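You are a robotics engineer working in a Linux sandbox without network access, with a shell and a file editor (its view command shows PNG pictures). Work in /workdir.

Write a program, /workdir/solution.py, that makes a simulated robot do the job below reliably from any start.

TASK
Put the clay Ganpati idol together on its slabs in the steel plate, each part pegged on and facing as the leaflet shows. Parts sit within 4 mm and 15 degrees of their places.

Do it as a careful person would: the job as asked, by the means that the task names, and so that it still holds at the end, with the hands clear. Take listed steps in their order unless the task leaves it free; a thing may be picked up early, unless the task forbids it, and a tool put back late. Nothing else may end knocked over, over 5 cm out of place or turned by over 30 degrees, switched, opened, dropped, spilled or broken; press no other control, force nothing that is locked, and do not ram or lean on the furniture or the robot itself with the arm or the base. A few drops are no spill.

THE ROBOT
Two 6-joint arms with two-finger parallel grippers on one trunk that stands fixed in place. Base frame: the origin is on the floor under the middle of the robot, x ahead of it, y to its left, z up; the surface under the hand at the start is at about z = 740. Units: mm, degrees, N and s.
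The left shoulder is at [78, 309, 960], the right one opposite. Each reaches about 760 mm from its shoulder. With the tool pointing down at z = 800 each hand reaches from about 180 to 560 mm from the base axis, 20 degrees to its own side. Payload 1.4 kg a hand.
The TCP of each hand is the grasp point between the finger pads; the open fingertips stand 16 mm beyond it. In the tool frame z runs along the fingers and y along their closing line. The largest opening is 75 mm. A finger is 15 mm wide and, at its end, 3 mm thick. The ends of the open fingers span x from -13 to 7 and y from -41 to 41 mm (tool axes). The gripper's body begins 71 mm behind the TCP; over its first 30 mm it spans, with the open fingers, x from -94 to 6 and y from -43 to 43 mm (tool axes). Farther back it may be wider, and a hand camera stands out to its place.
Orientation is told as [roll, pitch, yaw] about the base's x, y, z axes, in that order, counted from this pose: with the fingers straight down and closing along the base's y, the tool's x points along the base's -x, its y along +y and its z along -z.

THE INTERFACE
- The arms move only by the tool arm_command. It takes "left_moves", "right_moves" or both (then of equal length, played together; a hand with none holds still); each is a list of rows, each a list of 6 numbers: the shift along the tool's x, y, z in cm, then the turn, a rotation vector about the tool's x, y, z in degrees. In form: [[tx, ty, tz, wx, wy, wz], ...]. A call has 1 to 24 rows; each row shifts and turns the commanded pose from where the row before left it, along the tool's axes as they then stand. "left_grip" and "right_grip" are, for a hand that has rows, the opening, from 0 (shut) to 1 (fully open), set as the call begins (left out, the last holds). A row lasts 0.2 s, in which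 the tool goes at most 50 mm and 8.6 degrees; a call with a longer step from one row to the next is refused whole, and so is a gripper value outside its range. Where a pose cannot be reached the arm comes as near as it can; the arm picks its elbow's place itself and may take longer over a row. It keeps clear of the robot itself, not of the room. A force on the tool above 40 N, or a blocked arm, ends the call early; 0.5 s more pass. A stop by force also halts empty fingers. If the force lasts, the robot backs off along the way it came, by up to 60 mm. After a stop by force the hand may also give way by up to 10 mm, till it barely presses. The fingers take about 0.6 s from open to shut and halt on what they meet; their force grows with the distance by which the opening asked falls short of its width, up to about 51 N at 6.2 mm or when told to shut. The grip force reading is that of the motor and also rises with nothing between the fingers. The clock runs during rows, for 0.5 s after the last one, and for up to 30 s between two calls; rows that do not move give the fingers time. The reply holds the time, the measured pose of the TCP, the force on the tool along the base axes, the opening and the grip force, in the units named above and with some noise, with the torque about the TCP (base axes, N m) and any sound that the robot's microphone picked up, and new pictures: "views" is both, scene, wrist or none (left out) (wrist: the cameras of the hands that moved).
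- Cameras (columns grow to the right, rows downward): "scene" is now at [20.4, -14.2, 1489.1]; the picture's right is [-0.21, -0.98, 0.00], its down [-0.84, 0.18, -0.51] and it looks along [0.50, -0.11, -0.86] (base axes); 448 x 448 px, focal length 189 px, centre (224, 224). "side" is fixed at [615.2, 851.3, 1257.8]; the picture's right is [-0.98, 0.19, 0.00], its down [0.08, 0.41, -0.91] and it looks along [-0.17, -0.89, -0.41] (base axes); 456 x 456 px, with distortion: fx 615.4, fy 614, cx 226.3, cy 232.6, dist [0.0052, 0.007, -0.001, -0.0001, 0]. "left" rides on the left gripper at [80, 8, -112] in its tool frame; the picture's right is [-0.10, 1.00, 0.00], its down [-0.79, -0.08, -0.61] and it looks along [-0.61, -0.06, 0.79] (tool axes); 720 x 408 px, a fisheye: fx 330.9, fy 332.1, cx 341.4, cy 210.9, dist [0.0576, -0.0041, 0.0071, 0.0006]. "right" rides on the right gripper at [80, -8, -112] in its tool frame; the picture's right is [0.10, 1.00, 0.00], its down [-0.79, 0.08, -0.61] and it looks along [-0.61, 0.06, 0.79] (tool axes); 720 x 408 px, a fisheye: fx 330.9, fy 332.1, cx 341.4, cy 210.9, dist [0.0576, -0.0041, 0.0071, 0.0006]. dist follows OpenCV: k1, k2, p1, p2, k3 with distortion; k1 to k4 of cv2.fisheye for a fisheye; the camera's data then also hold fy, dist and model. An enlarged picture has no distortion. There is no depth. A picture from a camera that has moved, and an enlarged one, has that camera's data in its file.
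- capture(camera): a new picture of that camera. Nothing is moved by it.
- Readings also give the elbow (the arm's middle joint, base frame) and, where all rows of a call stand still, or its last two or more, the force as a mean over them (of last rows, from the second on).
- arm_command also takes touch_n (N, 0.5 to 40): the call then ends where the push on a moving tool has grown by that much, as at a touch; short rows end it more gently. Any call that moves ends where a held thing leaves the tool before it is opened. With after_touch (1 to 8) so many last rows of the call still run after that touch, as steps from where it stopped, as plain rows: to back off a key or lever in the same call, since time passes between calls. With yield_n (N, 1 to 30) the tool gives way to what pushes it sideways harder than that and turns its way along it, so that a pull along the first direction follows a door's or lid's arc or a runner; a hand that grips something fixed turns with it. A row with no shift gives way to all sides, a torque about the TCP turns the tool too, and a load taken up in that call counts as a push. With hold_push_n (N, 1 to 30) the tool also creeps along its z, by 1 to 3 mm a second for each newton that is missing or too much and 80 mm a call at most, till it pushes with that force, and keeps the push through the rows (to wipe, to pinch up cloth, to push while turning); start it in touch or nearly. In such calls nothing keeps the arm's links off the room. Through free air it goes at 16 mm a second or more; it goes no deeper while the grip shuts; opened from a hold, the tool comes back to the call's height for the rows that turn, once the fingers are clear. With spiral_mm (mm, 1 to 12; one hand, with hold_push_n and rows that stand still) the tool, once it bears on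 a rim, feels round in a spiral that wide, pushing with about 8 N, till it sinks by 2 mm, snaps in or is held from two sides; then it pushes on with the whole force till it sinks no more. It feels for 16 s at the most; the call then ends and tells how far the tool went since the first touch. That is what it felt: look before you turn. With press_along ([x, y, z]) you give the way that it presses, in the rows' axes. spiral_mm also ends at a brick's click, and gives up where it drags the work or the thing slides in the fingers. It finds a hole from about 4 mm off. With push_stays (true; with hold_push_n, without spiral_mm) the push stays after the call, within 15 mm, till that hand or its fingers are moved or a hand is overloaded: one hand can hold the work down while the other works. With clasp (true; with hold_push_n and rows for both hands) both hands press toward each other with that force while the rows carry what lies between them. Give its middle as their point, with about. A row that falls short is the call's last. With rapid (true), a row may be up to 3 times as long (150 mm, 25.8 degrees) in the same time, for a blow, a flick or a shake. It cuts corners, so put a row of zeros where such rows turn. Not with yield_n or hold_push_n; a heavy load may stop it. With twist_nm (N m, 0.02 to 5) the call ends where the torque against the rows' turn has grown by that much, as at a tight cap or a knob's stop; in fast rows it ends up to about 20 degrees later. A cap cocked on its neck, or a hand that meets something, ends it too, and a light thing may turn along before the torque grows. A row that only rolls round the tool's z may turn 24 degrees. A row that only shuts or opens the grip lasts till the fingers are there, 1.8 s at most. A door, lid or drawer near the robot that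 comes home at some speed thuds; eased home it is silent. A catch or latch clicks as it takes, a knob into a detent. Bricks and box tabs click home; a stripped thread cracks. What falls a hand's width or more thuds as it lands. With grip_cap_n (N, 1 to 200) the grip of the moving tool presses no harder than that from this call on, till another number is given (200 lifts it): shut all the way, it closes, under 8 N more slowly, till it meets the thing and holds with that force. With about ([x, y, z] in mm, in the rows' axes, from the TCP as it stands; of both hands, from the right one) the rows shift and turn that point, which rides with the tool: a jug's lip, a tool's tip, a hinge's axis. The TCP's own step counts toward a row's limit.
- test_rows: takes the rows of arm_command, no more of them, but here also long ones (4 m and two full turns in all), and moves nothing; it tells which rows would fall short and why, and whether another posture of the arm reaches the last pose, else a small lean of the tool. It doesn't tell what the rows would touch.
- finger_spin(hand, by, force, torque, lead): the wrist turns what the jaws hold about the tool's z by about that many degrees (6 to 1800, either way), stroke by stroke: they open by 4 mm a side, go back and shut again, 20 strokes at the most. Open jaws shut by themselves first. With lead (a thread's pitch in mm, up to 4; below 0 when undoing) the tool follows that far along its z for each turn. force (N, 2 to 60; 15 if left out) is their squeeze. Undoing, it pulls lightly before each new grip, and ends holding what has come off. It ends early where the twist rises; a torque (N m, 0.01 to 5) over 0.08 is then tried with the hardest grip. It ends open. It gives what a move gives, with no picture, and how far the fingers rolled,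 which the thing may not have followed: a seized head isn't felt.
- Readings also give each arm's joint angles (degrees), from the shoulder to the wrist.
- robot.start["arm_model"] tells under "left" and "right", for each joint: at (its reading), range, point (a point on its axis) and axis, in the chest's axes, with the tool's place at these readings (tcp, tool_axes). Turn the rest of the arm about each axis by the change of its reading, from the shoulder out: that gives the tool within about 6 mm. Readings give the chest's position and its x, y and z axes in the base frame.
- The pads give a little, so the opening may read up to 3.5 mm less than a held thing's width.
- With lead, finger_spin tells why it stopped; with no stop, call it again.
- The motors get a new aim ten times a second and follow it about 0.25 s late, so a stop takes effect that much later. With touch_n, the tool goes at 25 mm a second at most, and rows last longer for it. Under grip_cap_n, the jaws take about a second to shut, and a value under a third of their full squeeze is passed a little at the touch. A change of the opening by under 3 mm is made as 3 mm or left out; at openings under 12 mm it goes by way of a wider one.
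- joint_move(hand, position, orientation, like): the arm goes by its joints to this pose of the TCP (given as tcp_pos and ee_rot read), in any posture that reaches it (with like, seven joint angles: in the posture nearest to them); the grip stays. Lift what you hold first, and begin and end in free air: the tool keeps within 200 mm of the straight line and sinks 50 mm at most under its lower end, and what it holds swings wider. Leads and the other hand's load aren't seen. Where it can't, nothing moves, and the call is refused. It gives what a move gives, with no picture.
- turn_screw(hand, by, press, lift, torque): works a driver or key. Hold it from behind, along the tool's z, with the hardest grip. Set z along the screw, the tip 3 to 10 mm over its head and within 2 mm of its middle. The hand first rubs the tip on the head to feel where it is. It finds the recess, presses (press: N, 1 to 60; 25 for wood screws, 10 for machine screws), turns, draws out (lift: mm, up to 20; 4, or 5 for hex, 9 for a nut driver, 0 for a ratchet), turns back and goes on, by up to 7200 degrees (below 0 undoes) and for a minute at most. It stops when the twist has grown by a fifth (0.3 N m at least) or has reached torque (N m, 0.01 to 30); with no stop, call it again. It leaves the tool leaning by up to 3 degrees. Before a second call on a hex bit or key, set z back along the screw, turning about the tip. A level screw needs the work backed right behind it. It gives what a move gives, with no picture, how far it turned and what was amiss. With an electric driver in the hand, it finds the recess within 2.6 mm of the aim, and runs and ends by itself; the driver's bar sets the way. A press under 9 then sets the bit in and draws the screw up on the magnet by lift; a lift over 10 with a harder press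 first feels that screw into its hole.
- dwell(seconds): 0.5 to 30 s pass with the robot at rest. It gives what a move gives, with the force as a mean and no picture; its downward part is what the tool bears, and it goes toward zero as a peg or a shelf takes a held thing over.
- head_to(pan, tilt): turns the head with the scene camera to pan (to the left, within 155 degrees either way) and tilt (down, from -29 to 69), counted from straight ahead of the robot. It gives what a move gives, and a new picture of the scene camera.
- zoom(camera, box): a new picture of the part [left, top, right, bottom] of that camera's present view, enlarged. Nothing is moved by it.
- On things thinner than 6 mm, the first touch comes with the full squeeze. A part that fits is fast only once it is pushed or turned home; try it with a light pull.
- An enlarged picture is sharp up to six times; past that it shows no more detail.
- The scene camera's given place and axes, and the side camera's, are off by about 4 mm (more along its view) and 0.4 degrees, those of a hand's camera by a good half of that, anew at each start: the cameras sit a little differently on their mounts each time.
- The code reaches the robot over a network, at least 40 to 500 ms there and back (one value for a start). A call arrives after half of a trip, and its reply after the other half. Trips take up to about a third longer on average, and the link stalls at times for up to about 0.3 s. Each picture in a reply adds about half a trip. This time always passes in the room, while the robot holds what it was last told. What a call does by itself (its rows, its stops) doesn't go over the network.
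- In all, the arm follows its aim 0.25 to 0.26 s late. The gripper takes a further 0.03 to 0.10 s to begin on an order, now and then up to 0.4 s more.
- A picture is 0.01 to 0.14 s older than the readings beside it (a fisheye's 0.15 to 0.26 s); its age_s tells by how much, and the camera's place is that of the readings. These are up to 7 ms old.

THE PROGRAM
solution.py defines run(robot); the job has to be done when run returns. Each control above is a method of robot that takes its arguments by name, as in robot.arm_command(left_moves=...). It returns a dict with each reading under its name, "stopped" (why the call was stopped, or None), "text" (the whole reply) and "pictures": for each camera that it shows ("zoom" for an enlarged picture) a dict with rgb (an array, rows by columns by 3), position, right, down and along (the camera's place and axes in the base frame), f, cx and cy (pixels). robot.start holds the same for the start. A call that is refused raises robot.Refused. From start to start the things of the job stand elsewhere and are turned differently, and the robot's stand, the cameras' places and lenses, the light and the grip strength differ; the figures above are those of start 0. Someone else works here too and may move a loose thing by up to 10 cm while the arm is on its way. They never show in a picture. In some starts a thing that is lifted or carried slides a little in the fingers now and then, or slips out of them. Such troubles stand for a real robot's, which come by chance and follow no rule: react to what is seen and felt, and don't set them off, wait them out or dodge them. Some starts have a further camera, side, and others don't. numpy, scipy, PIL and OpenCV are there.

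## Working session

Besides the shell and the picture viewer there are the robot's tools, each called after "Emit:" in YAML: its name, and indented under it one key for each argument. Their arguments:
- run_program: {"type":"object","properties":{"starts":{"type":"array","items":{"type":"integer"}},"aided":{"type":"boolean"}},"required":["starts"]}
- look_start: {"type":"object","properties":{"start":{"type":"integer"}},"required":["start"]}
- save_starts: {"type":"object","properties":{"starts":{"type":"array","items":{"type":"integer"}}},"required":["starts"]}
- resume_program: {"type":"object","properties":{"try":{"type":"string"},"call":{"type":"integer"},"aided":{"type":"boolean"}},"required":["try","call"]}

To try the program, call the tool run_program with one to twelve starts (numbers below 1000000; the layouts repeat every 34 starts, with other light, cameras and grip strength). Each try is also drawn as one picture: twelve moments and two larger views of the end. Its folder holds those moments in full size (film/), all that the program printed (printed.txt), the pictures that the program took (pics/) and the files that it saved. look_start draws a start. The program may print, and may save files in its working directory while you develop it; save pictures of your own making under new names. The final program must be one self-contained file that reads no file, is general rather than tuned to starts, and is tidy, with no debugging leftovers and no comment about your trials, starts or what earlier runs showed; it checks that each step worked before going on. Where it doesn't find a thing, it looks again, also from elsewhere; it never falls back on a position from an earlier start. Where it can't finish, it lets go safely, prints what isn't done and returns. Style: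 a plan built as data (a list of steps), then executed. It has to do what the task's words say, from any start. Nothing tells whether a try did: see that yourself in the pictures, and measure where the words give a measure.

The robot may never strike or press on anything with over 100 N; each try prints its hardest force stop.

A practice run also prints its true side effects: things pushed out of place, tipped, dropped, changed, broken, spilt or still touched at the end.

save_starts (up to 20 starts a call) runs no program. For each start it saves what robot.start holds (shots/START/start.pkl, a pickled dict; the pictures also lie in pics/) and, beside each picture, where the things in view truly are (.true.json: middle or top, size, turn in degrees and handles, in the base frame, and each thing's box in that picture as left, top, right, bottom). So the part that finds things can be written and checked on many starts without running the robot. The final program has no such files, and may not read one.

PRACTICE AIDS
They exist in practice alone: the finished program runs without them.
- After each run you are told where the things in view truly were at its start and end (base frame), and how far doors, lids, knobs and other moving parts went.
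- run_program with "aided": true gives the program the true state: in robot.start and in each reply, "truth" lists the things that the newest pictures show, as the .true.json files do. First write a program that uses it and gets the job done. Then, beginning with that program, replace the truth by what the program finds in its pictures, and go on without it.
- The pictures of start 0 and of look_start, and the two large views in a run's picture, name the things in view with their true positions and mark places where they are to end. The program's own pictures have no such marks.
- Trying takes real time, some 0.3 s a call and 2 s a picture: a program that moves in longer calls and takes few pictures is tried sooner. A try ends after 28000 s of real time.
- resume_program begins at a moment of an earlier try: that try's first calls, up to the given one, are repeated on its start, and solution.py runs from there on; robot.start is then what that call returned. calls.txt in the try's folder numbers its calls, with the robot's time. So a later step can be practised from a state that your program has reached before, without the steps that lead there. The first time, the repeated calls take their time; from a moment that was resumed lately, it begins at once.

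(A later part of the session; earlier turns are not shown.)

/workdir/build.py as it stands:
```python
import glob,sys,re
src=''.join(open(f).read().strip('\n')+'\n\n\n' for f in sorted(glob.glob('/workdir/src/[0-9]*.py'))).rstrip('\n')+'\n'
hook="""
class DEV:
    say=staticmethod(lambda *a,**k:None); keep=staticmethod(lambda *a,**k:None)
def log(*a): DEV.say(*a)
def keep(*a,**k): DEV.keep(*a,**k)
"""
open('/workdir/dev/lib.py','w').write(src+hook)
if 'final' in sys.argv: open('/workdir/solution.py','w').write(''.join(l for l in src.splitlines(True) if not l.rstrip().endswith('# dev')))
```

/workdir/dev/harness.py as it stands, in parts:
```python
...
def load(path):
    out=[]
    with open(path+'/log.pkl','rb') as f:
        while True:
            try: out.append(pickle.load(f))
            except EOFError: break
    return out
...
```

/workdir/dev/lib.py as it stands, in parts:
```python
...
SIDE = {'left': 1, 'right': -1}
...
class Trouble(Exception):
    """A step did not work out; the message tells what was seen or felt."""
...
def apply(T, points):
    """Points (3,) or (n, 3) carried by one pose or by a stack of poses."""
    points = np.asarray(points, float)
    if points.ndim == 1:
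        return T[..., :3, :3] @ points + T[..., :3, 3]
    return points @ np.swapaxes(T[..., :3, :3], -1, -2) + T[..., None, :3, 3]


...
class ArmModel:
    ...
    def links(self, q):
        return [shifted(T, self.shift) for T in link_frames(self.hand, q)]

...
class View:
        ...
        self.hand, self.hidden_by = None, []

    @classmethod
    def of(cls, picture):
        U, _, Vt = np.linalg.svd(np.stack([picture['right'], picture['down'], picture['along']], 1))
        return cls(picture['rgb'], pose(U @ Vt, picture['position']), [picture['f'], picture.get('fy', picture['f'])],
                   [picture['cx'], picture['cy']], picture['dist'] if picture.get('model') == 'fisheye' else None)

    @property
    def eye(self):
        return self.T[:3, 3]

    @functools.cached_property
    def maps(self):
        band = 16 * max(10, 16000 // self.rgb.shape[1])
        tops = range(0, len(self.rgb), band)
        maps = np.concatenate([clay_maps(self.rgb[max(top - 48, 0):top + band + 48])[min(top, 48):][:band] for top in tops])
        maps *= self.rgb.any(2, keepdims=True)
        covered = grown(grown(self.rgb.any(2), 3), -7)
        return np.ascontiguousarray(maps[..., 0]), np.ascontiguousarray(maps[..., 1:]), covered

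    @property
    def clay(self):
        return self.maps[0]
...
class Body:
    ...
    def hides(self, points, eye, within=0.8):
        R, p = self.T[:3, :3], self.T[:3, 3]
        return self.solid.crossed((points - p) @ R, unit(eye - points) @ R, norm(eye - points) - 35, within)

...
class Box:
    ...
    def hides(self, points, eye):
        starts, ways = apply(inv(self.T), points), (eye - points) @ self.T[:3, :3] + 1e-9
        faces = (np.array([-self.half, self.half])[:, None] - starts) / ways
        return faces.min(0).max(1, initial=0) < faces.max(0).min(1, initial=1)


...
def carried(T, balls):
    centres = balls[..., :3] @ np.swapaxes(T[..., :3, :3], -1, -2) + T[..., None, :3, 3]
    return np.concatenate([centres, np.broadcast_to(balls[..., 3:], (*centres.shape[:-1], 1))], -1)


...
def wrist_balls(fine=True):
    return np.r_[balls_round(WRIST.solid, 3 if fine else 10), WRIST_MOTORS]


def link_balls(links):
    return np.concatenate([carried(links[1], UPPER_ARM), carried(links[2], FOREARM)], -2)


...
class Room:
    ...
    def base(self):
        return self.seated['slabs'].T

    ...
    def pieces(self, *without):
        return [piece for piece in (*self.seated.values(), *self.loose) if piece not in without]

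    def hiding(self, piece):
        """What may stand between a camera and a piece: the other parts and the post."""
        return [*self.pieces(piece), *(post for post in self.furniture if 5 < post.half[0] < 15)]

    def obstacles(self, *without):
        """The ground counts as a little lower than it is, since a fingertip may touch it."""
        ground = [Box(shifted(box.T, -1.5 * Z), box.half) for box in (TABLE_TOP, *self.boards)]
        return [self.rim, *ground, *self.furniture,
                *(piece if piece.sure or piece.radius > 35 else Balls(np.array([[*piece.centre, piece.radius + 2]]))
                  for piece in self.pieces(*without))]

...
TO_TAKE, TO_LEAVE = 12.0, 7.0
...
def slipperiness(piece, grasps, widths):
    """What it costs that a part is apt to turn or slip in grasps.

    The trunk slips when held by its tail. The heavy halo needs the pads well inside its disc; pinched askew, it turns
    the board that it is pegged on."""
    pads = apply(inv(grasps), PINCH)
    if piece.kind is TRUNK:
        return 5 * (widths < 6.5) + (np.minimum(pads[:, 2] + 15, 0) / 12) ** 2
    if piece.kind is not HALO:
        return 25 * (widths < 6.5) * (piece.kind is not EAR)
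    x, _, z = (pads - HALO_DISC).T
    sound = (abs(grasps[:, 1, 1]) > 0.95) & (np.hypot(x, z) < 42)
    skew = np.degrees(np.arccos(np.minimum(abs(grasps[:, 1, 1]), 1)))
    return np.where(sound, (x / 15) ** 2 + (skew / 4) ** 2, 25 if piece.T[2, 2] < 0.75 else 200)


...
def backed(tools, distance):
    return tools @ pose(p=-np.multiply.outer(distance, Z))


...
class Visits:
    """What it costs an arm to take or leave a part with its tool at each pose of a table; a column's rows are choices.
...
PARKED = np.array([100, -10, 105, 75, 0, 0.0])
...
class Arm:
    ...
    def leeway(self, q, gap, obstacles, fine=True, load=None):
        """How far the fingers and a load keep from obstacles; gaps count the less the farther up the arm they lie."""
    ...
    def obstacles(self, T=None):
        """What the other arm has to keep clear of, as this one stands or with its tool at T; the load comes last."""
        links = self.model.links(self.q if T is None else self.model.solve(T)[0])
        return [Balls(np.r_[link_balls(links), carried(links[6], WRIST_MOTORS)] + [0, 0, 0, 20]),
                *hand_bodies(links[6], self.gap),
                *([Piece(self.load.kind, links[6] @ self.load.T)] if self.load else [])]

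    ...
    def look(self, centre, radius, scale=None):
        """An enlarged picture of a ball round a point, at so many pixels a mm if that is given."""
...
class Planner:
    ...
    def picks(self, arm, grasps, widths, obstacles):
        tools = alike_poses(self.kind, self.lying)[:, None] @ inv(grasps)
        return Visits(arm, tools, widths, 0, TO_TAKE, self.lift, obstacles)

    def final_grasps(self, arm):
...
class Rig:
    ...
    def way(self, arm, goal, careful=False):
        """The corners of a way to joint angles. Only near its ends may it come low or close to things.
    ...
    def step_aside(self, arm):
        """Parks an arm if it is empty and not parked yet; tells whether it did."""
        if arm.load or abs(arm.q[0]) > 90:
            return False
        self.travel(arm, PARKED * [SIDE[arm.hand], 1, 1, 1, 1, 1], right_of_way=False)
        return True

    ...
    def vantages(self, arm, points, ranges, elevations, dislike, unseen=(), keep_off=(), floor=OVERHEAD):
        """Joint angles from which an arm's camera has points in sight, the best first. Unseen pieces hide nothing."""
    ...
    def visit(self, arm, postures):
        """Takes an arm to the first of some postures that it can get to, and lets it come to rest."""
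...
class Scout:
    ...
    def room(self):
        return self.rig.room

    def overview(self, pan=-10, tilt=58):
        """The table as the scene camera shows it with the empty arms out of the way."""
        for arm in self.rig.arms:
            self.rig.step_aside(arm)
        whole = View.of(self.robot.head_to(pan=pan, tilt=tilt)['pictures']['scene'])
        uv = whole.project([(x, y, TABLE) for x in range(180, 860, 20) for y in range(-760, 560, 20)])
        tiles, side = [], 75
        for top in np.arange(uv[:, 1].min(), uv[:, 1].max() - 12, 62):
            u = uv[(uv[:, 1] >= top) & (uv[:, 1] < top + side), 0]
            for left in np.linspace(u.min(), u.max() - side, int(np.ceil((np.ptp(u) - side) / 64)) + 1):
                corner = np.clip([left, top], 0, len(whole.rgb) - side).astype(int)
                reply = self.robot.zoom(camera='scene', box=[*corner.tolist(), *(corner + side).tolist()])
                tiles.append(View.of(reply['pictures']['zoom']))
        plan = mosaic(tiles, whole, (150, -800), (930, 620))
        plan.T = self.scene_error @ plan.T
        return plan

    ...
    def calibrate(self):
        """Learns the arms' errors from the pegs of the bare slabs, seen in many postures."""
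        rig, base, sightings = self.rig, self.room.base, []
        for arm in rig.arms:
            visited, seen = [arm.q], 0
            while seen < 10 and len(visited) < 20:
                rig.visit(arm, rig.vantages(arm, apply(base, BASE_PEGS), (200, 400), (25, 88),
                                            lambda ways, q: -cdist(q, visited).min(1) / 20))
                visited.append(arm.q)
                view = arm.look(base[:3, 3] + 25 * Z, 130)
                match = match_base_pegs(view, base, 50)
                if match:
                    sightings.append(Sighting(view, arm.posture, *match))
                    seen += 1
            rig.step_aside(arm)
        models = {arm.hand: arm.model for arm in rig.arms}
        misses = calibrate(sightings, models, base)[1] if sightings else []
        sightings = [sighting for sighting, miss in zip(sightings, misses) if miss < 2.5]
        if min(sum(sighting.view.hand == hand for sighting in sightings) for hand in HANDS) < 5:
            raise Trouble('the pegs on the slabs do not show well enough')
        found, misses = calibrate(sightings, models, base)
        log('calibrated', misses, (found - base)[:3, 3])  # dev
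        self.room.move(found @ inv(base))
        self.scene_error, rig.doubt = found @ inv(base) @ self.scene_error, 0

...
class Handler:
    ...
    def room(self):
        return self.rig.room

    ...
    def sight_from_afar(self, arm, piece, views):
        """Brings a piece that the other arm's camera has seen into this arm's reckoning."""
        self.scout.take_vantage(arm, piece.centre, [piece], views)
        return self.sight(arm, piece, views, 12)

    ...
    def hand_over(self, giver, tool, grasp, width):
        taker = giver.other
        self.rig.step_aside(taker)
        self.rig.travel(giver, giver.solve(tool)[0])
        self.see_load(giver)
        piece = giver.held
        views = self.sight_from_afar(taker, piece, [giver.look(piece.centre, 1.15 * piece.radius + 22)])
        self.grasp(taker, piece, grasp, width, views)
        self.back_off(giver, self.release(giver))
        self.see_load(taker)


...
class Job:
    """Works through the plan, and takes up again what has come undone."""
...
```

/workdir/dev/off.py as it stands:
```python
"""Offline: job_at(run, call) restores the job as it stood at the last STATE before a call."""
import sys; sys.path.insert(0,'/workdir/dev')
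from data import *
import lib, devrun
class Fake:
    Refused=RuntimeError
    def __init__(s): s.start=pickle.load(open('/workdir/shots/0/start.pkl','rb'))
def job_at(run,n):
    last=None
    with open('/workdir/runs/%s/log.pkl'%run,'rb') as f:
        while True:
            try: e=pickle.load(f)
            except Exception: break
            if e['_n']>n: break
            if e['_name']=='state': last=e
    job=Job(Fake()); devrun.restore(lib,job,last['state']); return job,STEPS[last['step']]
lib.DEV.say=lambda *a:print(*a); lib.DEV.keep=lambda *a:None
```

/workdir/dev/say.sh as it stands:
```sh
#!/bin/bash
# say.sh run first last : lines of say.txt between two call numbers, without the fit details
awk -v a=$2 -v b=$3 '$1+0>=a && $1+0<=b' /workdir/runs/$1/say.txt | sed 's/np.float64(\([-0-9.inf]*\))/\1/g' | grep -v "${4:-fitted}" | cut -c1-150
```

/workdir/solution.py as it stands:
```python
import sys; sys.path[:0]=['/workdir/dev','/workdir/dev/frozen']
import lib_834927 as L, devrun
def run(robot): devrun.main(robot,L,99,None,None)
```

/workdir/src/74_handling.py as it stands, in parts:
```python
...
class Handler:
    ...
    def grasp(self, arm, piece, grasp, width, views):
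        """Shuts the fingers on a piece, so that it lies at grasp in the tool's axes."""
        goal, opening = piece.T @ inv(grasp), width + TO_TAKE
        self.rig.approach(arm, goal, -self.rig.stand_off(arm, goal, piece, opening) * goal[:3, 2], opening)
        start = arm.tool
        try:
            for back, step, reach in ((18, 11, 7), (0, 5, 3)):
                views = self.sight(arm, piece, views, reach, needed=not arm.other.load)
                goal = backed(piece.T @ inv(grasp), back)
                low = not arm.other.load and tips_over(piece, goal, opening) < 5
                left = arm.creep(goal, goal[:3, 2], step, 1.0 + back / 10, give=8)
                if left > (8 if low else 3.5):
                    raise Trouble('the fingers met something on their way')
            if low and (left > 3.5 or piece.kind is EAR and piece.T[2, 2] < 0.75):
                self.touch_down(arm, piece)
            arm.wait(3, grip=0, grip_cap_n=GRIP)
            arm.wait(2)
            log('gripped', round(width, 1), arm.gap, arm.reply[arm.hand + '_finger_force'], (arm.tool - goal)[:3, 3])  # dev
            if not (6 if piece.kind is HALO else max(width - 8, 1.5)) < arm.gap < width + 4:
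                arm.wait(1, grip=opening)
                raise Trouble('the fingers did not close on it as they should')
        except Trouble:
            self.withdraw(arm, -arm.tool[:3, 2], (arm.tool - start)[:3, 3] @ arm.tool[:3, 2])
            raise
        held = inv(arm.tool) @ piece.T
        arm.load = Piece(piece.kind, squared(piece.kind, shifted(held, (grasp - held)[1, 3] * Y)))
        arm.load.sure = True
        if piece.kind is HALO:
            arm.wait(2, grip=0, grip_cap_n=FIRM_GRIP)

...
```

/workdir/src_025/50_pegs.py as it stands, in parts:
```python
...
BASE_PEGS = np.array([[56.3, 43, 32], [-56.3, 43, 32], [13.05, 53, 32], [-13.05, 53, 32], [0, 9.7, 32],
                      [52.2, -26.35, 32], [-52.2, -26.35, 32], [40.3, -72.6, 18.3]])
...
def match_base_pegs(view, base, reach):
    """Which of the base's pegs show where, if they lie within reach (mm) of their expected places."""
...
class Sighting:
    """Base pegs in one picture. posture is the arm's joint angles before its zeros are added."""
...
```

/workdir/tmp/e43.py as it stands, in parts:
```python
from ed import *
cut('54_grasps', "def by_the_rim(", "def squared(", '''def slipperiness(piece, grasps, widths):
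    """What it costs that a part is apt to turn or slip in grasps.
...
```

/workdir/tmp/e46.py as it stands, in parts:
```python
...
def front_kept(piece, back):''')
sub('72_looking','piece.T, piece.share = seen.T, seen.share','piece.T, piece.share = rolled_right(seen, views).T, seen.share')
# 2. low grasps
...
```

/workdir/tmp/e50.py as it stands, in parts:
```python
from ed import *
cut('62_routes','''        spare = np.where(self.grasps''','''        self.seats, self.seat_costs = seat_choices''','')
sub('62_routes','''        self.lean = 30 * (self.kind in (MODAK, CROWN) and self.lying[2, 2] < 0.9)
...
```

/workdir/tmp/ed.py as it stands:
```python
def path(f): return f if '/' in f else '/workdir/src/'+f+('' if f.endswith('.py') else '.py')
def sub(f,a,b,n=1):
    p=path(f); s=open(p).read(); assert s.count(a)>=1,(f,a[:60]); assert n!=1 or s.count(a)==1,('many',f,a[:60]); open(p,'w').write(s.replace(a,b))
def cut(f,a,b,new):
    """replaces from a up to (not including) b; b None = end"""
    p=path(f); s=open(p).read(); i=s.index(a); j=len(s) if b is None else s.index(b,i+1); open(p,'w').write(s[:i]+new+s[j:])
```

```bash
cd /workdir && cat > tmp/gw.py <<'E'
import glob,re,numpy as np
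R=[]
for f in sorted(glob.glob('/workdir/runs/02[0235]_start*/say.txt')):
    L=[l.split() for l in open(f)]
    for i,l in enumerate(L):
        if len(l)>4 and l[2]=='gripped':
            prev=[x for x in L[:i] if len(x)>2 and x[2] in('PICK','onward')][-1]; st=[x for x in L[:i] if len(x)>2 and x[2]=='STATE'][-1]
            nxt=[x for x in L[i+1:] if len(x)>2 and x[2] in('TROUBLE','load')][:1]
            R.append((float(l[4])-float(l[3]),prev[2]=='onward',f[14:27],l[0],' '.join(st[3:-2]),float(l[3]),' '.join(nxt[0][2:9]) if nxt else ''))
d=np.array([r[0] for r in R]); print(len(d),np.percentile(d,[1,5,25,50,75,95,99]))
for r in sorted(R):
    if r[0]>1.3 or r[0]<-4: print('%.1f'%r[0],*r[1:])
print('passes',[round(r[0],1) for r in R if r[1]])
E
python tmp/gw.py
```

```text
604 [-35.513  -6.385  -1.5    -1.1    -0.5     0.9     1.797]
-52.1 False 020_start49/s 1435 right ear 52.1 TROUBLE right ear the fingers did not
-43.3 False 025_start60/s 1646 left ear 43.3 TROUBLE left ear the fingers did not
-42.5 False 022_start102/ 1680 right ear 42.5 TROUBLE right ear the fingers did not
-42.4 False 025_start59/s 1458 left ear 42.4 TROUBLE left ear the fingers did not
-42.4 False 025_start59/s 1503 left ear 42.4 TROUBLE left ear the fingers did not
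-35.6 False 022_start108/ 1622 left ear 35.6 TROUBLE left ear the fingers did not
-35.6 False 025_start59/s 1610 left ear 35.6 TROUBLE left ear the fingers did not
-32.7 False 022_start105/ 2238 crown 32.7 TROUBLE crown the fingers did not close
-23.4 False 022_start105/ 2118 crown 23.4 TROUBLE crown the fingers did not close
-14.1 False 022_start105/ 3072 halo 22.8 TROUBLE crown there is no way to
-13.9 False 022_start117/ 2271 halo 23.5 
-12.7 False 022_start105/ 2719 halo 21.4 TROUBLE crown there is no way to
-11.7 False 022_start105/ 2606 halo 20.4 TROUBLE crown there is no way to
-11.5 False 020_start51/s 1799 halo 20.6 TROUBLE halo the fingers did not close
-10.9 False 022_start110/ 1969 halo 20.1 
-10.4 False 022_start105/ 2665 halo 19.4 TROUBLE crown there is no way to
-10.0 False 022_start105/ 3185 halo 19.0 TROUBLE crown there is no way to
-8.2 False 022_start105/ 2790 halo 16.9 TROUBLE crown there is no way to
-8.1 False 020_start48/s 2329 halo 17.3 load 14 0.83 [-0.3 -4.7 4.7] [
-7.8 False 022_start103/ 1537 crown 17.0 load 1 0.84 [ 0.3 -0.5 0.
-7.7 False 025_start57/s 2574 halo 17.4 TROUBLE modak the fingers met something on
-7.3 False 022_start105/ 2998 halo 16.0 TROUBLE crown there is no way to
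-6.5 False 022_start103/ 278 left bolster 51.0 load 1 0.99 [ 0.3 -0.1 -0.4]
-6.5 False 022_start108/ 192 right bolster 51.0 load 1 1.0 [ 0.4 0.4 -0.
-6.5 False 022_start110/ 201 right bolster 51.0 load 1 0.99 [-0.7 -0.8 0.8] [-0.1
-6.5 False 022_start110/ 310 left bolster 51.0 load 1 1.0 [ 0.5 0.5 -0.7]
-6.5 False 025_start60/s 311 left bolster 51.0 load 1 1.0 [-0.3 0.2 -1.1] [-0.4
-6.5 False 025_start61/s 287 left bolster 51.0 load 1 0.99 [ 0.4 -0.3 -1.2]
-6.4 False 020_start37/s 174 right bolster 51.0 load 1 0.99 [-0.4 2.3 0.7] [-2.2
-6.4 False 020_start37/s 349 left bolster 51.0 load 1 0.99 [-0.5 0.3 0.4] [-1.2
-6.4 False 025_start56/s 199 right bolster 51.0 load 1 1.0 [ 0.1 0. -0.6]
-6.3 False 022_start103/ 187 right bolster 51.0 load 1 0.99 [ 0.2 0.4 -0.6]
-6.2 False 020_start37/s 1379 trunk 31.6 load 14 0.51 [2.1 2.1 2.2] [
-6.2 False 020_start51/s 190 right bolster 51.0 load 1 0.86 [ 0.3 -0.4 -0.6]
-6.2 False 022_start105/ 3128 halo 14.9 TROUBLE crown there is no way to
-6.2 False 025_start63/s 2594 halo 15.5 
-6.1 False 020_start42/s 188 right bolster 51.0 load 1 0.98 [-0.6 -0.6 -0.3] [
-6.1 False 020_start42/s 273 left bolster 51.0 load 1 1.0 [ 0.4 0.6 -0.5]
-6.1 False 025_start63/s 264 right bolster 51.0 load 1 1.0 [ 0.5 0.3 -0.6]
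-6.1 True 025_start58/s 221 right bolster 51.0 load 1 0.99 [ 0.5 0.8 -1.
-6.0 False 022_start105/ 195 right bolster 51.0 load 1 1.0 [0. 0.1 0.2] [-0.2
-6.0 False 022_start105/ 3241 halo 14.7 TROUBLE crown there is no way to
-6.0 False 022_start105/ 368 left bolster 51.0 load 1 0.98 [0.7 2.4 0. ]
-6.0 False 022_start117/ 194 right bolster 51.0 load 1 0.99 [ 0.4 -0.5 -1.1]
-5.7 False 022_start105/ 2175 crown 15.0 TROUBLE crown the fingers did not close
-4.8 False 020_start49/s 885 blessing arm 4.8 TROUBLE blessing arm the fingers did not
1.7 False 020_start37/s 1447 trunk 8.7 load 1 0.97 [ 0.3 -0.1 -0.5]
1.8 False 020_start42/s 701 mouse 13.4 load 1 0.84 [-0.5 -0.4 -0.1] [-1.1
3.3 False 020_start42/s 2012 halo 15.8 load 14 0.73 [ -4.1 -21. 5.6]
3.6 True 025_start57/s 2043 modak 19.1 TROUBLE modak it has slipped out of
4.4 False 020_start36/s 2144 trunk 18.6 load 1 0.93 [-0.9 -1.5 0.2] [-3.8
5.4 False 020_start49/s 1615 left ear 5.0 load 14 0.75 [-0.5 0.2 0.9] [-0.9
5.4 False 022_start117/ 1838 left ear 5.0 TROUBLE left ear the fingers did not
5.6 False 022_start110/ 1560 left ear 5.0 TROUBLE left ear the fingers did not
passes [-1.4, 0.6, 1.1, -1.6, -1.6, -0.3, 0.0, -1.3, 0.2, 1.0, -0.2, 0.4, 0.9, -0.4, -0.2, -0.1, 1.1, -1.9, -0.6, -1.4, 0.0, -0.2, -0.1, 1.0, 1.1, 1.0, 1.0, 1.0, -1.3, -0.8, 0.6, 1.1, -1.0, -0.2, 0.3, 0.9, 3.6, -6.1, 0.9, -0.4, -0.4, -0.1, 1.1, -0.4, 0.1, -1.2]
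```

```bash
cd /workdir && sed -i 's/< arm.gap < width + 4:/< arm.gap < width + (2.6 if arm.other.load else 4):/' src/74_handling.py && python build.py && grep -h "TROUBLE" runs/025_start5[4-9]/say.txt runs/025_start6[023]/say.txt | grep -n "not where" ; bash dev/say.sh 025_start56 1150 1330 "fitted\|way\|detours\|direct" | head -60
```

```text
6:1178 t1518 TROUBLE trunk it is not where it was seen
7:1196 t1538 TROUBLE trunk it is not where it was seen
8:1220 t1564 TROUBLE trunk it is not where it was seen
9:1241 t1588 TROUBLE trunk it is not where it was seen
10:1263 t1611 TROUBLE trunk it is not where it was seen
65:432 t664 TROUBLE right leg it is not where it was seen
67:1215 t1748 TROUBLE head it is not where it was seen
68:1238 t1780 TROUBLE head it is not where it was seen
1150 t1482 gripped 7.0 4.1 21.0 [ 2.7 -1.2  2.3]
1159 t1494 load 14 0.6 [-1.4 -1.1 -0.6] [ 3.  14.5  2.9] 4.0
1159 t1494 STATE trunk cpu 171
1159 t1494 onward [(36.2, 'rest'), (11.9, 'pass')]
1170 t1509 load 14 0.74 [-1.7  0.7  3. ] [ 0.5 -3.2  2.2] 4.0
1178 t1518 sighted 0.22 [-1.   5.4  7.4] [-1.2 -1.   0. ]
1178 t1518 TROUBLE trunk it is not where it was seen
1180 t1520 STATE trunk cpu 172
1180 t1520 onward [(34.1, 'rest'), (17.4, 'pass')]
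1188 t1530 load 14 0.7 [-1.6  0.3  1.8] [ 0.6 -1.1  0.6] 4.0
1196 t1538 sighted 0.16 [ 7.5 -4.9  3.8] [-2.1 -0.8  0.4]
1196 t1538 TROUBLE trunk it is not where it was seen
1198 t1540 STATE trunk cpu 173
1198 t1540 onward [(33.8, 'rest'), (23.3, 'pass')]
1211 t1554 load 1 0.78 [-0.3 -0.4  0.3] [1.9 0.6 1.2] 4.0
1220 t1564 sighted 0.12 [ 8.2 -4.   4.8] [-1.1 -1.2 -0.1]
1220 t1564 TROUBLE trunk it is not where it was seen
1222 t1566 STATE trunk cpu 174
1222 t1566 onward [(35.3, 'rest'), (29.1, 'pass')]
1233 t1579 load 1 0.79 [ 0.1 -0.   0.8] [ 1.3 -0.6  0.8] 4.0
1241 t1588 sighted 0.21 [-3.4  7.4  7.4] [-1.7 -1.3 -0. ]
1241 t1588 TROUBLE trunk it is not where it was seen
1243 t1589 STATE trunk cpu 174
1243 t1589 onward [(35.1, 'rest'), (35.0, 'pass')]
1253 t1600 load 1 0.81 [-0.3 -0.2  0.2] [ 1.6 -1.   1.3] 4.0
1263 t1611 sighted 0.18 [ 5.1 -3.1  5.9] [-1.  -2.3  1. ]
1263 t1611 TROUBLE trunk it is not where it was seen
1265 t1613 STATE trunk cpu 175
1265 t1613 onward [(34.8, 'rest'), (40.8, 'pass')]
1280 t1631 load 1 0.78 [ 1.7 -1.3 -1.6] [ 2.6  5.2 -0.6] 4.0
1292 t1649 put down -4.52
1298 t1657 STATE trunk cpu 175
1317 t1680 seen trunk True 0.98 [-0.9 -1.8  1.4]
1317 t1680 PICK trunk left 19 9
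1327 t1706 sighted 0.98 [-1.8 -1.1 -6.1] [-0.2 -0.6 -0.4]
```

```bash
cd /workdir && bash dev/say.sh 025_start56 1100 1150 "fitted\|way" | tail -9; bash dev/say.sh 025_start63 1180 1270 "fitted\|way\|detours\|direct" | head -30; grep "not where" runs/025_start6*/say.txt | head -3; python dev/show.py 025_start56 1140 1159 1170 1178 1220 1253 && cp tmp/a.png tmp/b.png && python dev/show.py 025_start63 1215 1238 && python - <<'E'
import cv2,numpy as np
a,b=cv2.imread('/workdir/tmp/b.png'),cv2.imread('/workdir/tmp/a.png'); cv2.imwrite('/workdir/tmp/a.png',np.concatenate([a,b]))
E
```

```text
1119 t1437 STATE trunk cpu 162
1130 t1448 seen trunk True 0.98 [-0.3  1.1  0. ]
1130 t1448 direct []
1130 t1448 detours left 13 [(42.2, 'rest'), (20.7, 'pass')]
1130 t1448 detours right 1 [(52.3, 'rest'), (29.1, 'pass')]
1130 t1448 PICK trunk left 7 47
1137 t1466 sighted 0.96 [ 1.1 -2.8 -1.1] [-0.2 -0.  -0. ]
1143 t1472 sighted 0.95 [ 0.4  0.  -0.1] [ 0.  -0.2  0. ]
1150 t1482 gripped 7.0 4.1 21.0 [ 2.7 -1.2  2.3]
1187 t1701 shares 0.94 0.79 [1.3 0.4]
1187 t1701 STATE head cpu 164
1196 t1714 seen head False 0.88 [  6.7   4.3 -15.4]
1196 t1714 seen trunk True 0.79 [ 2.8  3.4 -0.6]
1196 t1714 PICK head left 44 42
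1203 t1730 sighted 0.49 [1.3 1.8 0.2] [-0.1  0.  -0.1]
1209 t1738 sighted 0.0 [0. 0. 0.] [-0.1  0.   0.1]
1215 t1748 TROUBLE head it is not where it was seen
1217 t1749 STATE head cpu 173
1231 t1765 seen head True 0.93 [-1.3  0.   0.3]
1231 t1765 seen trunk True 0.9 [ 0.7  1.3 -0.8]
1231 t1765 PICK head left 44 40
1238 t1780 sighted 0.0 [-0.  0.  0.] [-0.1 -0.2 -0. ]
1238 t1780 TROUBLE head it is not where it was seen
1240 t1783 STATE head cpu 181
1251 t1795 seen head True 0.87 [ 0.7 -0.7 -0.6]
1251 t1795 seen trunk True 0.83 [0.2 0.  0.8]
1251 t1795 PICK head left 7 48
1258 t1812 sighted 0.89 [-0.2  1.5  0.1] [0.1 0.2 0.2]
1266 t1821 sighted 0.87 [0.3 0.2 0.1] [-0.   0.1  0.3]
runs/025_start62/say.txt:432 t664 TROUBLE right leg it is not where it was seen
runs/025_start63/say.txt:1215 t1748 TROUBLE head it is not where it was seen
runs/025_start63/say.txt:1238 t1780 TROUBLE head it is not where it was seenTraceback (most recent call last):
  File "<stdin>", line 2, in <module>
ValueError: all the input array dimensions except for the concatenation axis must match exactly, but along dimension 1, the array at index 0 has size 1520 and the array at index 1 has size 760
```

View /workdir/tmp/a.png

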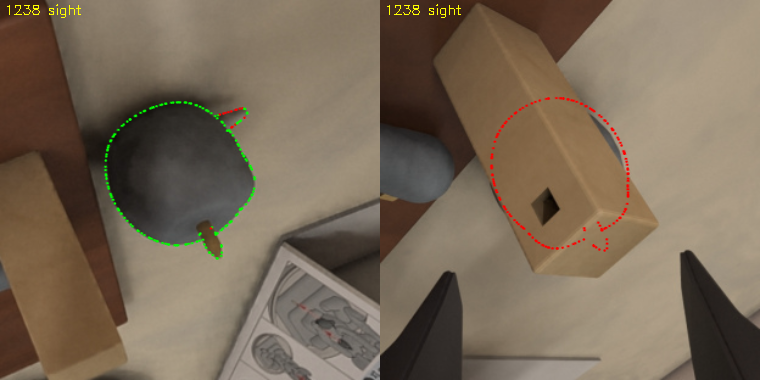

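View /workdir/tmp/b.png

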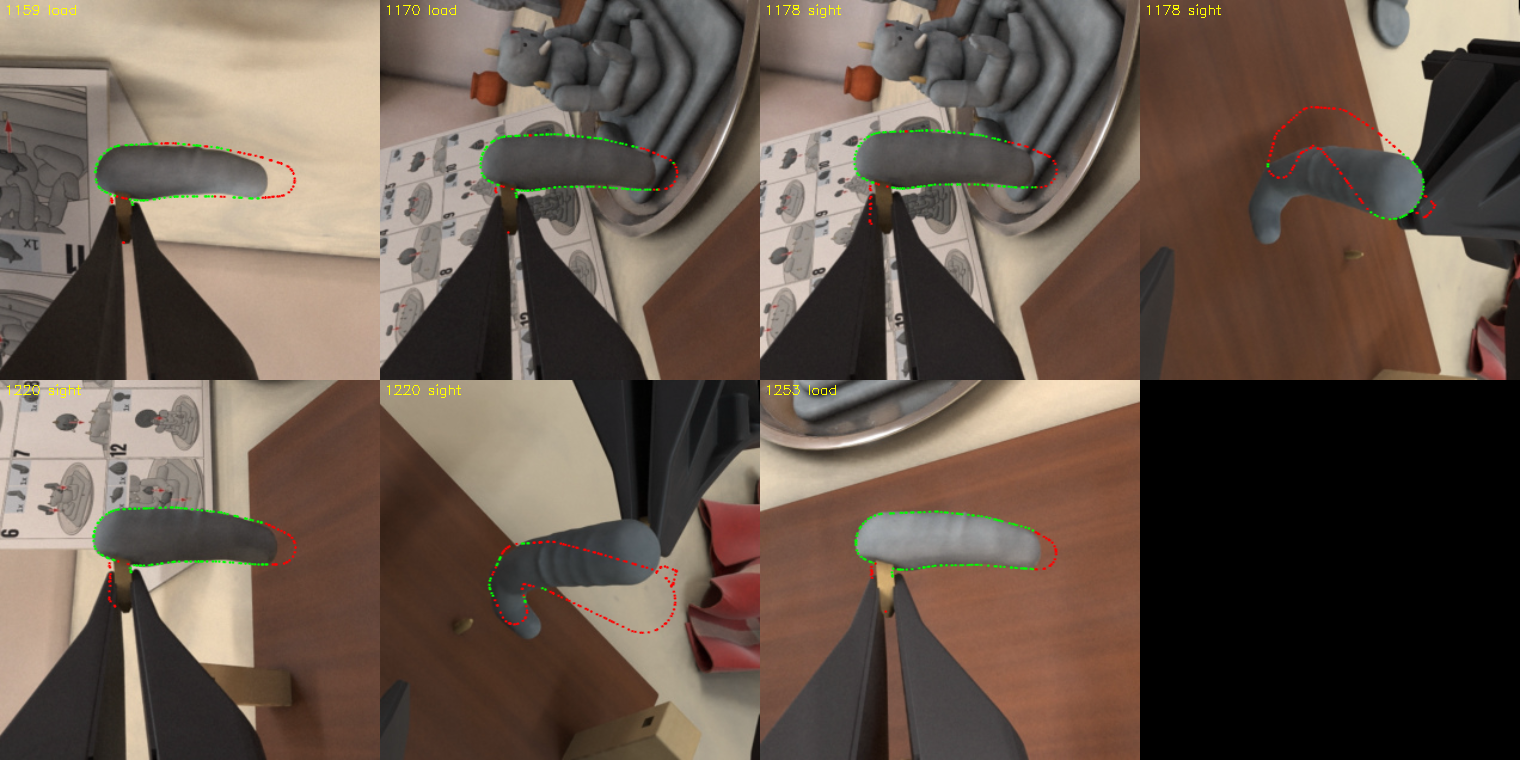

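```bash
cd /workdir/tmp && cat > e51.py <<'E'
from ed import *
sub('52_room','''    def hiding(self, piece):
        """What may stand between a camera and a piece: the other parts and the post."""
        return [*self.pieces(piece), *(post for post in self.furniture if 5 < post.half[0] < 15)]
''','''    @property
    def posts(self):
        return [box for box in self.furniture if 5 < box.half[0] < 15]

    def hiding(self, piece):
        """What may stand between a camera and a piece."""
        return self.pieces(piece) + self.posts
''')
sub('62_routes','''        return Visits(arm, tools, widths, 0, TO_TAKE, self.lift, obstacles)
''','''        eyes = (backed(tools, 35) @ arm.model.mount)[..., :3, 3]
        hidden = sum(post.hides(eyes.reshape(-1, 3), self.piece.centre).reshape(eyes.shape[:2]) for post in self.room.posts)
        return Visits(arm, tools, widths, 9 * hidden, TO_TAKE, self.lift, obstacles)
''')
sub('74_handling','''        piece = giver.held
        views = self.sight_from_afar(taker, piece, [giver.look(piece.centre, 1.15 * piece.radius + 22)])
''','''        piece, giver.load.sure = giver.held, False
        views = self.sight_from_afar(taker, piece, [giver.look(piece.centre, 1.15 * piece.radius + 22)])
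        giver.load.sure = True
''')
sub('54_grasps','return 5 * (widths < 6.5) + (np','return 6 * (widths < 7.5) + (np')
cut('72_looking','''            visited, seen = [arm.q], 0''','''            rig.step_aside(arm)
        models''','''            visited, matched = [arm.q], [True]
            while sum(matched) <= 10 and len(visited) < 20:
                rig.visit(arm, rig.vantages(arm, apply(base, BASE_PEGS), (200, 400), (25, 88),
                                            lambda ways, q: -cdist(q, visited).min(1) / 20))
                visited.append(arm.q)
                view = arm.look(base[:3, 3] + 25 * Z, 130)
                match = match_base_pegs(view, base, 50)
                matched.append(bool(match))
                if match:
                    sightings.append(Sighting(view, arm.posture, *match))
                elif not any(matched[-5:]):
                    raise Trouble('the slabs are not where they were seen')
            log('matched', np.int8(matched))  # dev
''')
E
python e51.py && cd .. && python build.py && cat src/50_pegs.py | sed -n 1,50p; cat tmp/rt2.py; cat mk.py; cat dev/devrun.py | head -80
```

```text
# ======================================================================== pegs and self-calibration

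BASE_PEGS = np.array([[56.3, 43, 32], [-56.3, 43, 32], [13.05, 53, 32], [-13.05, 53, 32], [0, 9.7, 32],
                      [52.2, -26.35, 32], [-52.2, -26.35, 32], [40.3, -72.6, 18.3]])


def peg_spots(view, scale):
    """Middles of the tan spots of a peg's size that stand out from plain clay."""
    area = 45 * scale ** 2
    rgb = cv2.GaussianBlur(view.rgb.astype(np.float32), (0, 0), 0.8) + 10
    warm = np.log(rgb[..., 0] / rgb[..., 2])
    coarse = np.clip(warm * 100 + 100, 0, 255).astype(np.uint8)
    warm -= (cv2.medianBlur(coarse, min(int(np.sqrt(area) * 3.5) | 1, 255)).astype(np.float32) - 99.5) / 100
    labels, _ = ndimage.label(warm > 0.25)
    spots = []
    for label, box in enumerate(ndimage.find_objects(labels), 1):
        if not 0.2 * area < (labels[box] == label).sum() < 2.5 * area:
            continue
        box = tuple(slice(max(0, s.start - 5), s.stop + 5) for s in box)
        spot, values = labels[box] == label, warm[box]
        away = ndimage.distance_transform_cdt(~spot, 'taxicab')
        ring = values[(away > 3) & (away <= 5)]
        peak = np.percentile(values[spot], 70)
        if not ring.size or peak < 0.35 or np.percentile(abs(ring), 85) > 0.12:
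            continue
        ground = np.median(ring)
        v, u = ndimage.center_of_mass(np.clip((values - ground) / (peak - ground) * 2.5 - 0.5, 0, 1) * (away <= 2))
        spots.append([u + box[1].start + 0.5, v + box[0].start + 0.5])
    return np.reshape(spots, (-1, 2))


def match_base_pegs(view, base, reach):
    """Which of the base's pegs show where, if they lie within reach (mm) of their expected places."""
    scale = view.scale(base[:3, 3])
    spots, expected = peg_spots(view, scale), view.project(apply(base, BASE_PEGS))
    design = np.c_[expected, np.ones(len(expected))]
    best, best_score = None, 4
    for anchor, spot in itertools.product(expected[[4, 5, 6, 0, 1]], spots):
        if norm(spot - anchor) > reach * scale:
            continue
        guess = expected + spot - anchor
        for tolerance in (9, 6, 4):
            gaps = norm(guess[:, None] - spots)
            nearest, found = gaps.argmin(1), gaps.min(1) < tolerance * scale
            if found.sum() < 5:
                break
            guess = design @ np.linalg.lstsq(design[found], spots[nearest[found]], rcond=None)[0]
        else:
            score = found.sum() - gaps.min(1)[found].mean() / scale / 4
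            if score > best_score and len(set(nearest[found])) == found.sum():
from rt import *
import resource
def do(A,room,st,p,keep=None,depth=0):
    L=[]; DEV.say=lambda *a:L.append(a); P=Planner(A,room,st,p,[],False,keep); f=P.first_grasp(); o=''
    if f is None:
        h=P.hindrance()
        if h is None or depth>1: return 'FAIL'
        o='[%s:%s]'%(h[0].kind.shape.__name__[:5],do(A,room,[s for s in PLAN if s.kind is h[0].kind][0],h[0],h[1],depth+1))
        return o if 'FAIL' in o else o+do(A,room,st,p,keep,depth+1)
    arm,G,w=f; b=min([(c,'' if a[0]=='direct' else x[0]) for a in L for c,x in a[-1]]); o='%s%.0f%s'%(arm.hand[0].upper(),*b)
    if b[0]>30 or keep is not None:
        arm.load=Piece(p.kind,G); arm.gap=w-1.5; r=P.onward(arm); arm.load=None; arm.gap=75
        if r.action=='rest':
            p.T=r.tool@G
            if keep is None: o+='>'+(do(A,room,st,p,None,depth+1) if depth<2 else 'FAIL')
    return o
ONLY=os.environ.get("ONLY","").split(",")
for s in map(int,sys.argv[1:]):
    room,A=world(s); out=[]; t=time.process_time()
    for st in PLAN:
        c=[p for p in room.loose if p.kind is st.kind]; p=min(c,key=lambda p:norm(p.centre-room.seat(st)[:3,3]))
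        if ONLY==[""] or st.kind.shape.__name__ in ONLY: out.append(st.kind.shape.__name__[:4]+":"+do(A,room,st,p))
        room.loose.remove(p); p.T=room.seat(st); room.seated[st.name]=p
    print(s,'%.0fs %dMB'%(time.process_time()-t,resource.getrusage(0).ru_maxrss/1024),*out,flush=True)
"""python mk.py [steps] [folder call]: builds a development solution.py with a frozen copy of the library."""
import sys,os,shutil,time
os.system('python /workdir/build.py'); name='lib_%d'%(time.time()%1e6); os.makedirs('/workdir/dev/frozen',exist_ok=True); shutil.copy('/workdir/dev/lib.py',f'/workdir/dev/frozen/{name}.py')
steps=int(sys.argv[1]) if len(sys.argv)>1 else 99; state=('/workdir/'+sys.argv[2],int(sys.argv[3])) if len(sys.argv)>3 else None
open('/workdir/solution.py','w').write(f"import sys; sys.path[:0]=['/workdir/dev','/workdir/dev/frozen']\nimport {name} as L, devrun\ndef run(robot): devrun.main(robot,L,{steps},{state},{os.environ.get('ONLY') and os.environ['ONLY'].split(',')})\n")
"""Development wrapper: logs calls, keeps pictures of the fits, saves and restores the job's state."""
import sys,os,pickle,time,traceback; sys.path.insert(0,'/workdir/dev')
import numpy as np, cv2
np.set_printoptions(precision=1,suppress=True,linewidth=220)
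def kname(L,solid):
    for n in 'SLABS BOLSTER BELLY RIGHT_LEG LEFT_LEG CHEST BLESSING_ARM OPEN_ARM HEAD TRUNK EAR CROWN MOUSE MODAK HALO FINGER WRIST'.split():
        if getattr(L,n).__dict__.get('solid') is solid: return n
def pv(L,v): return dict(jpg=cv2.imencode('.jpg',v.rgb,[cv2.IMWRITE_JPEG_QUALITY,96,cv2.IMWRITE_JPEG_SAMPLING_FACTOR,cv2.IMWRITE_JPEG_SAMPLING_FACTOR_444])[1],T=v.T,f=v.f,c=v.c,hand=v.hand,hidden=[(kname(L,b.solid),b.T) for b in v.hidden_by])
def pp(L,p): return p and (kname(L,p.solid),p.T,p.share,p.sure)
def up(L,t):
    if t is None: return None
    p=L.Piece(getattr(L,t[0]),t[1],t[2]); p.sure=t[3]; return p
def dump(L,job):
    r=job.room
    return dict(boards=[(b.T,b.half) for b in r.boards],furniture=[(b.T,b.half) for b in r.furniture],loose=[pp(L,p) for p in r.loose],seated={n:pp(L,p) for n,p in r.seated.items()},
        planner=job.planner and (job.planner.step.name,job.planner.lying,[]),arms=[dict(errors=a.model.errors,mount=a.model.nominal_mount,lens=(a.lens.f,a.lens.c,a.lens.fisheye),aim=a.aim,known=a.aim_known,load=pp(L,a.load),barred=a.barred,motors=a.motors,gap=a.gap) for a in job.rig.arms],
        scene_error=job.scout.scene_error,inspected=list(job.scout.inspected))
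def restore(L,job,d):
    r=L.Room(np.eye(4),[L.Box(*b) for b in d['boards']],[L.Box(*b) for b in d['furniture']]); r.loose=[up(L,t) for t in d['loose']]; r.seated={n:up(L,t) for n,t in d['seated'].items()}; job.rig.room=r
    for a,s in zip(job.rig.arms,d['arms']):
        a.model.nominal_mount=s['mount']; a.model.set(s['errors']); a.lens=L.View(np.zeros((408,720,3),np.uint8),np.eye(4),*s['lens']); a.aim,a.aim_known,a.load,a.barred,a.motors,a.gap=s['aim'],s['known'],up(L,s['load']),s['barred'],s['motors'],s['gap']
    if job.holder: job.holder.load.sure=True
    if job.holder and d.get('planner'): n,T,c=d['planner']; job.planner=L.Planner(job.rig.arms,r,L.STEPS[n],L.Piece(job.holder.load.kind,T),[])
    r.furniture=[L.Box(L.shifted(b.T,-23*L.Z),b.half-[8,8,0]) if abs(b.T[2,3]-695)<6 else b for b in r.furniture]
    job.scout.scene_error,job.scout.inspected=d['scene_error'],d['inspected']
class Rec:
    def __init__(s,robot,L):
        s.r=robot; s.L=L; s.start=robot.start; s.Refused=robot.Refused; s.n=0; s.troubles=0; s.cap=1e9; s.last=robot.start; s.f=open('log.pkl','ab'); s.rec('start',{},robot.start); L.DEV.say=s.say; L.DEV.keep=s.keep
    def put(s,e): pickle.dump(e,s.f); s.f.flush()
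    def rec(s,name,args,r):
        e={k:v for k,v in r.items() if k!='pictures' and (k!='text' or r.get('stopped') or name=='test_rows' or 'sound' in v or 'reach' in v)}; e.update(_name=name,_args=args,_n=s.n,pictures={k:{**p,'rgb':None} for k,p in r.get('pictures',{}).items()}); s.put(e)
    def say(s,*a):
        s.troubles+=a[0]=='TROUBLE'
        with open('say.txt','a') as f: print(s.n,'t%.0f'%s.last.get('t',0),*(round(float(x),2) if isinstance(x,float) else x for x in a),file=f)
    def keep(s,what,*a):
        L=s.L; e=dict(_name=what,_n=s.n,t=s.last.get('t'))
        if what=='creep': e.update(v=a)
        elif what=='state': e.update(state=dump(L,a[0]),step=a[1].name); s.say('STATE',a[1].name,'cpu %.0f'%time.process_time())
        elif what=='plan': e.update(view=pv(L,a[0]),loose=[pp(L,p) for p in a[1].loose])
        elif what=='confirm': e.update(shots=[dict(view=pv(L,v),things={'p':pp(L,a[0])[:2]},blockers=[(kname(L,b.solid),b.T) for b in a[2] if hasattr(b,'solid')],matches={}) for v in L.close_ups(a[0],a[1])],share=a[0].share)
        else: e.update(shots=[dict(view=pv(L,sh.view),T0=sh.picture.T,things={(n if isinstance(n,str) else 'p'):(kname(L,so),L.end_of(ch)) for n,(so,ch) in sh.things.items()},
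             blockers=[(kname(L,b.solid),b.T) for b in sh.blockers if b not in sh.picture.hidden_by and hasattr(b,'solid')],matches={(n if isinstance(n,str) else 'p'):m for n,m in sh.matches.items()}) for sh in a[0]])
        s.put(e)
    def __getattr__(s,name):
        def f(**a):
            if s.last.get('t',0)>s.cap or os.path.exists('/workdir/KILL'): s.say('CAP'); raise SystemExit
            try: r=getattr(s.r,name)(**a)
            except s.Refused as e: s.say('REFUSED',name,str(e)[:200]); raise
            s.n+=1
            if 't' in r and 'left_tcp_pos' in r: s.last=r
            if r.get('stopped'): s.say('STOPPED',r['stopped'][:160])
            s.rec(name,a,r); return r
        return f
def main(robot,L,steps=99,state=None,only=None,cap=5400,troubles=18):
    r=Rec(robot,L)
    try:
        if state:
            folder,n=state; E=[]
            with open(folder+'/log.pkl','rb') as f:
                while not (E and E[-1]['_name']=='state' and E[-1]['_n']>=n): E.append(pickle.load(f))
            r.start={**robot.start,'pictures':pickle.load(open('/workdir/shots/0/start.pkl','rb'))['pictures']}
            L.Job.prepare=lambda job:restore(L,job,E[-1]['state']) or True
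        if only:
            def pick(job):
                s=next((s for s in L.PLAN if s.name in only and s.name not in job.room.seated and job.setbacks[s.name]<L.PATIENCE),None)
                if s is None: raise SystemExit
                return s
            L.Job.next_step=pick; cap,troubles=600+450*len(only),6
        go=L.Job.advance
        def limited(job,step):
            if len(job.room.seated)>steps or os.path.exists('/workdir/STOP') or r.troubles>=troubles: raise SystemExit
            go(job,step)
        L.Job.advance=limited; r.cap=r.start.get('t',0)+cap
        L.run(r)
    except SystemExit: pass
    except Exception: r.say(traceback.format_exc()); print(traceback.format_exc()[-600:])
    r.say('END cpu %.0f'%time.process_time())
```

```bash
cd /workdir && cat > tmp/pk.py <<'E'
import sys,time,os; sys.path.insert(0,'/workdir/dev')
from off import *
for s in (0,1,2,3,5,9,12):
    F=Fake(); F.start=pickle.load(open(f'/workdir/shots/{s}/start.pkl','rb')); job=Job(F); rig=job.rig
    for arm in rig.arms:
        g=PARKED*[SIDE[arm.hand],1,1,1,1,1]; t=time.process_time(); w=rig.way(arm,g); L=arm.model.links(g)
        print(s,arm.hand,w and len(w),arm.leeway(np.array([arm.q,g]),75,rig.obstacles(arm)),'ymin',(link_balls(L)[:,1]-link_balls(L)[:,3]).min().round(),carried(L[6],wrist_balls())[:,1].min().round(),'%.1fs'%(time.process_time()-t))
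E
python tmp/pk.py; (python tmp/rt2.py 0 3 4 5 > tmp/o1.txt &  python tmp/rt2.py 1 6 7 10 > tmp/o2.txt; wait); cat tmp/o1.txt tmp/o2.txt
```

```text
0 left 2 [16. 16.] ymin 226.0 397.0 2.1s
0 right 3 [16.   8.6] ymin -566.0 -593.0 0.1s
1 left 2 [16. 16.] ymin 226.0 397.0 0.0s
1 right 3 [16.   8.6] ymin -566.0 -593.0 0.1s
2 left 2 [16. 16.] ymin 226.0 397.0 0.0s
2 right 3 [16.   8.6] ymin -566.0 -593.0 0.1s
3 left 2 [16. 16.] ymin 226.0 397.0 0.0s
3 right 4 [16.   8.6] ymin -566.0 -593.0 0.1s
5 left 2 [16. 16.] ymin 226.0 397.0 0.0s
5 right 3 [16.   8.6] ymin -566.0 -593.0 0.2s
9 left 2 [16. 16.] ymin 226.0 397.0 0.0s
9 right 3 [16.   8.6] ymin -566.0 -593.0 0.1s
12 left 2 [16. 16.] ymin 226.0 397.0 0.0s
12 right 3 [16.   8.6] ymin -566.0 -593.0 0.1s
0 133s 282MB bols:L9r bols:R4 bell:R1 righ:L8 left:R4 mous:L12r ches:R2 bles:L10r open:R7 head:L12 trun:L18p ear:R3 ear:L16p crow:R10 moda:R4 halo:R19r
3 144s 295MB bols:R6 bols:L14r bell:R1 righ:R8 left:R4 mous:L14 ches:R3 bles:R7 open:R7 head:L54r>R2 trun:L22p ear:R7 ear:R12 crow:[halo:R47r]R18 moda:R4 halo:L35>L40r>R32>FAIL
4 95s 296MB bols:R7 bols:R4 bell:R1 righ:R14r left:R4 mous:L8 ches:R2 bles:L6 open:R5 head:R4 trun:L20p ear:L7 ear:R4 crow:R5 moda:R4 halo:R14r
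5 109s 296MB bols:L4 bols:R4 bell:R1 righ:R4 left:R4 mous:R7 ches:R2 bles:L6 open:R7 head:L4 trun:L17r ear:L12p ear:R2 crow:R5 moda:R4 halo:R12r
1 147s 284MB bols:L9 bols:R5 bell:R2 righ:R10 left:R4 mous:L8 ches:R2 bles:L6 open:R7 head:L4 trun:L36p>L19p ear:R14p ear:L15 crow:[halo:R31r]R8 moda:R4 halo:L8
6 120s 296MB bols:L8 bols:R3 bell:R1 righ:R5 left:R4 mous:L9 ches:R2 bles:R7 open:R7 head:L5r trun:L21p ear:R8 ear:L15p crow:R5 moda:R4 halo:R12r
7 99s 297MB bols:R4 bols:R4 bell:R1 righ:R4 left:R4 mous:L13r ches:R2 bles:L8 open:R6 head:R4 trun:R17 ear:R3 ear:L15p crow:R7 moda:R4 halo:R29r
10 105s 297MB bols:R8 bols:R4 bell:R1 righ:R4 left:R4 mous:L8 ches:R2 bles:R8 open:R5 head:R3 trun:L18p ear:R8 ear:L14p crow:R6 moda:R7 halo:R10
```

```bash
cd /workdir; ls runs/025_start57/film; tail -5 runs/025_start57/printed.txt; ls runs/025_start57/pics | sed 's/[0-9]*_//' | sort | uniq -c; cp -r src src_026; python mk.py; cat solution.py
```

```text
00_0s.png
01_105s.png
02_276s.png
03_525s.png
04_898s.png
05_1240s.png
06_1872s.png
07_2558s.png
08_3006s.png
09_3509s.png
10_4320s.png
11_4880s.png
modak: the fingers met something on their way
modak: the fingers met something on their way
modak: the fingers met something on their way
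modak: the fingers met something on their way
The idol is put together.
      1 left.json
      1 left.png
      1 right.json
      1 right.png
      4 scene.json
      4 scene.png
      1 side.json
      1 side.png
    464 zoom.json
    464 zoom.png
import sys; sys.path[:0]=['/workdir/dev','/workdir/dev/frozen']
import lib_844875 as L, devrun
def run(robot): devrun.main(robot,L,99,None,None)
```

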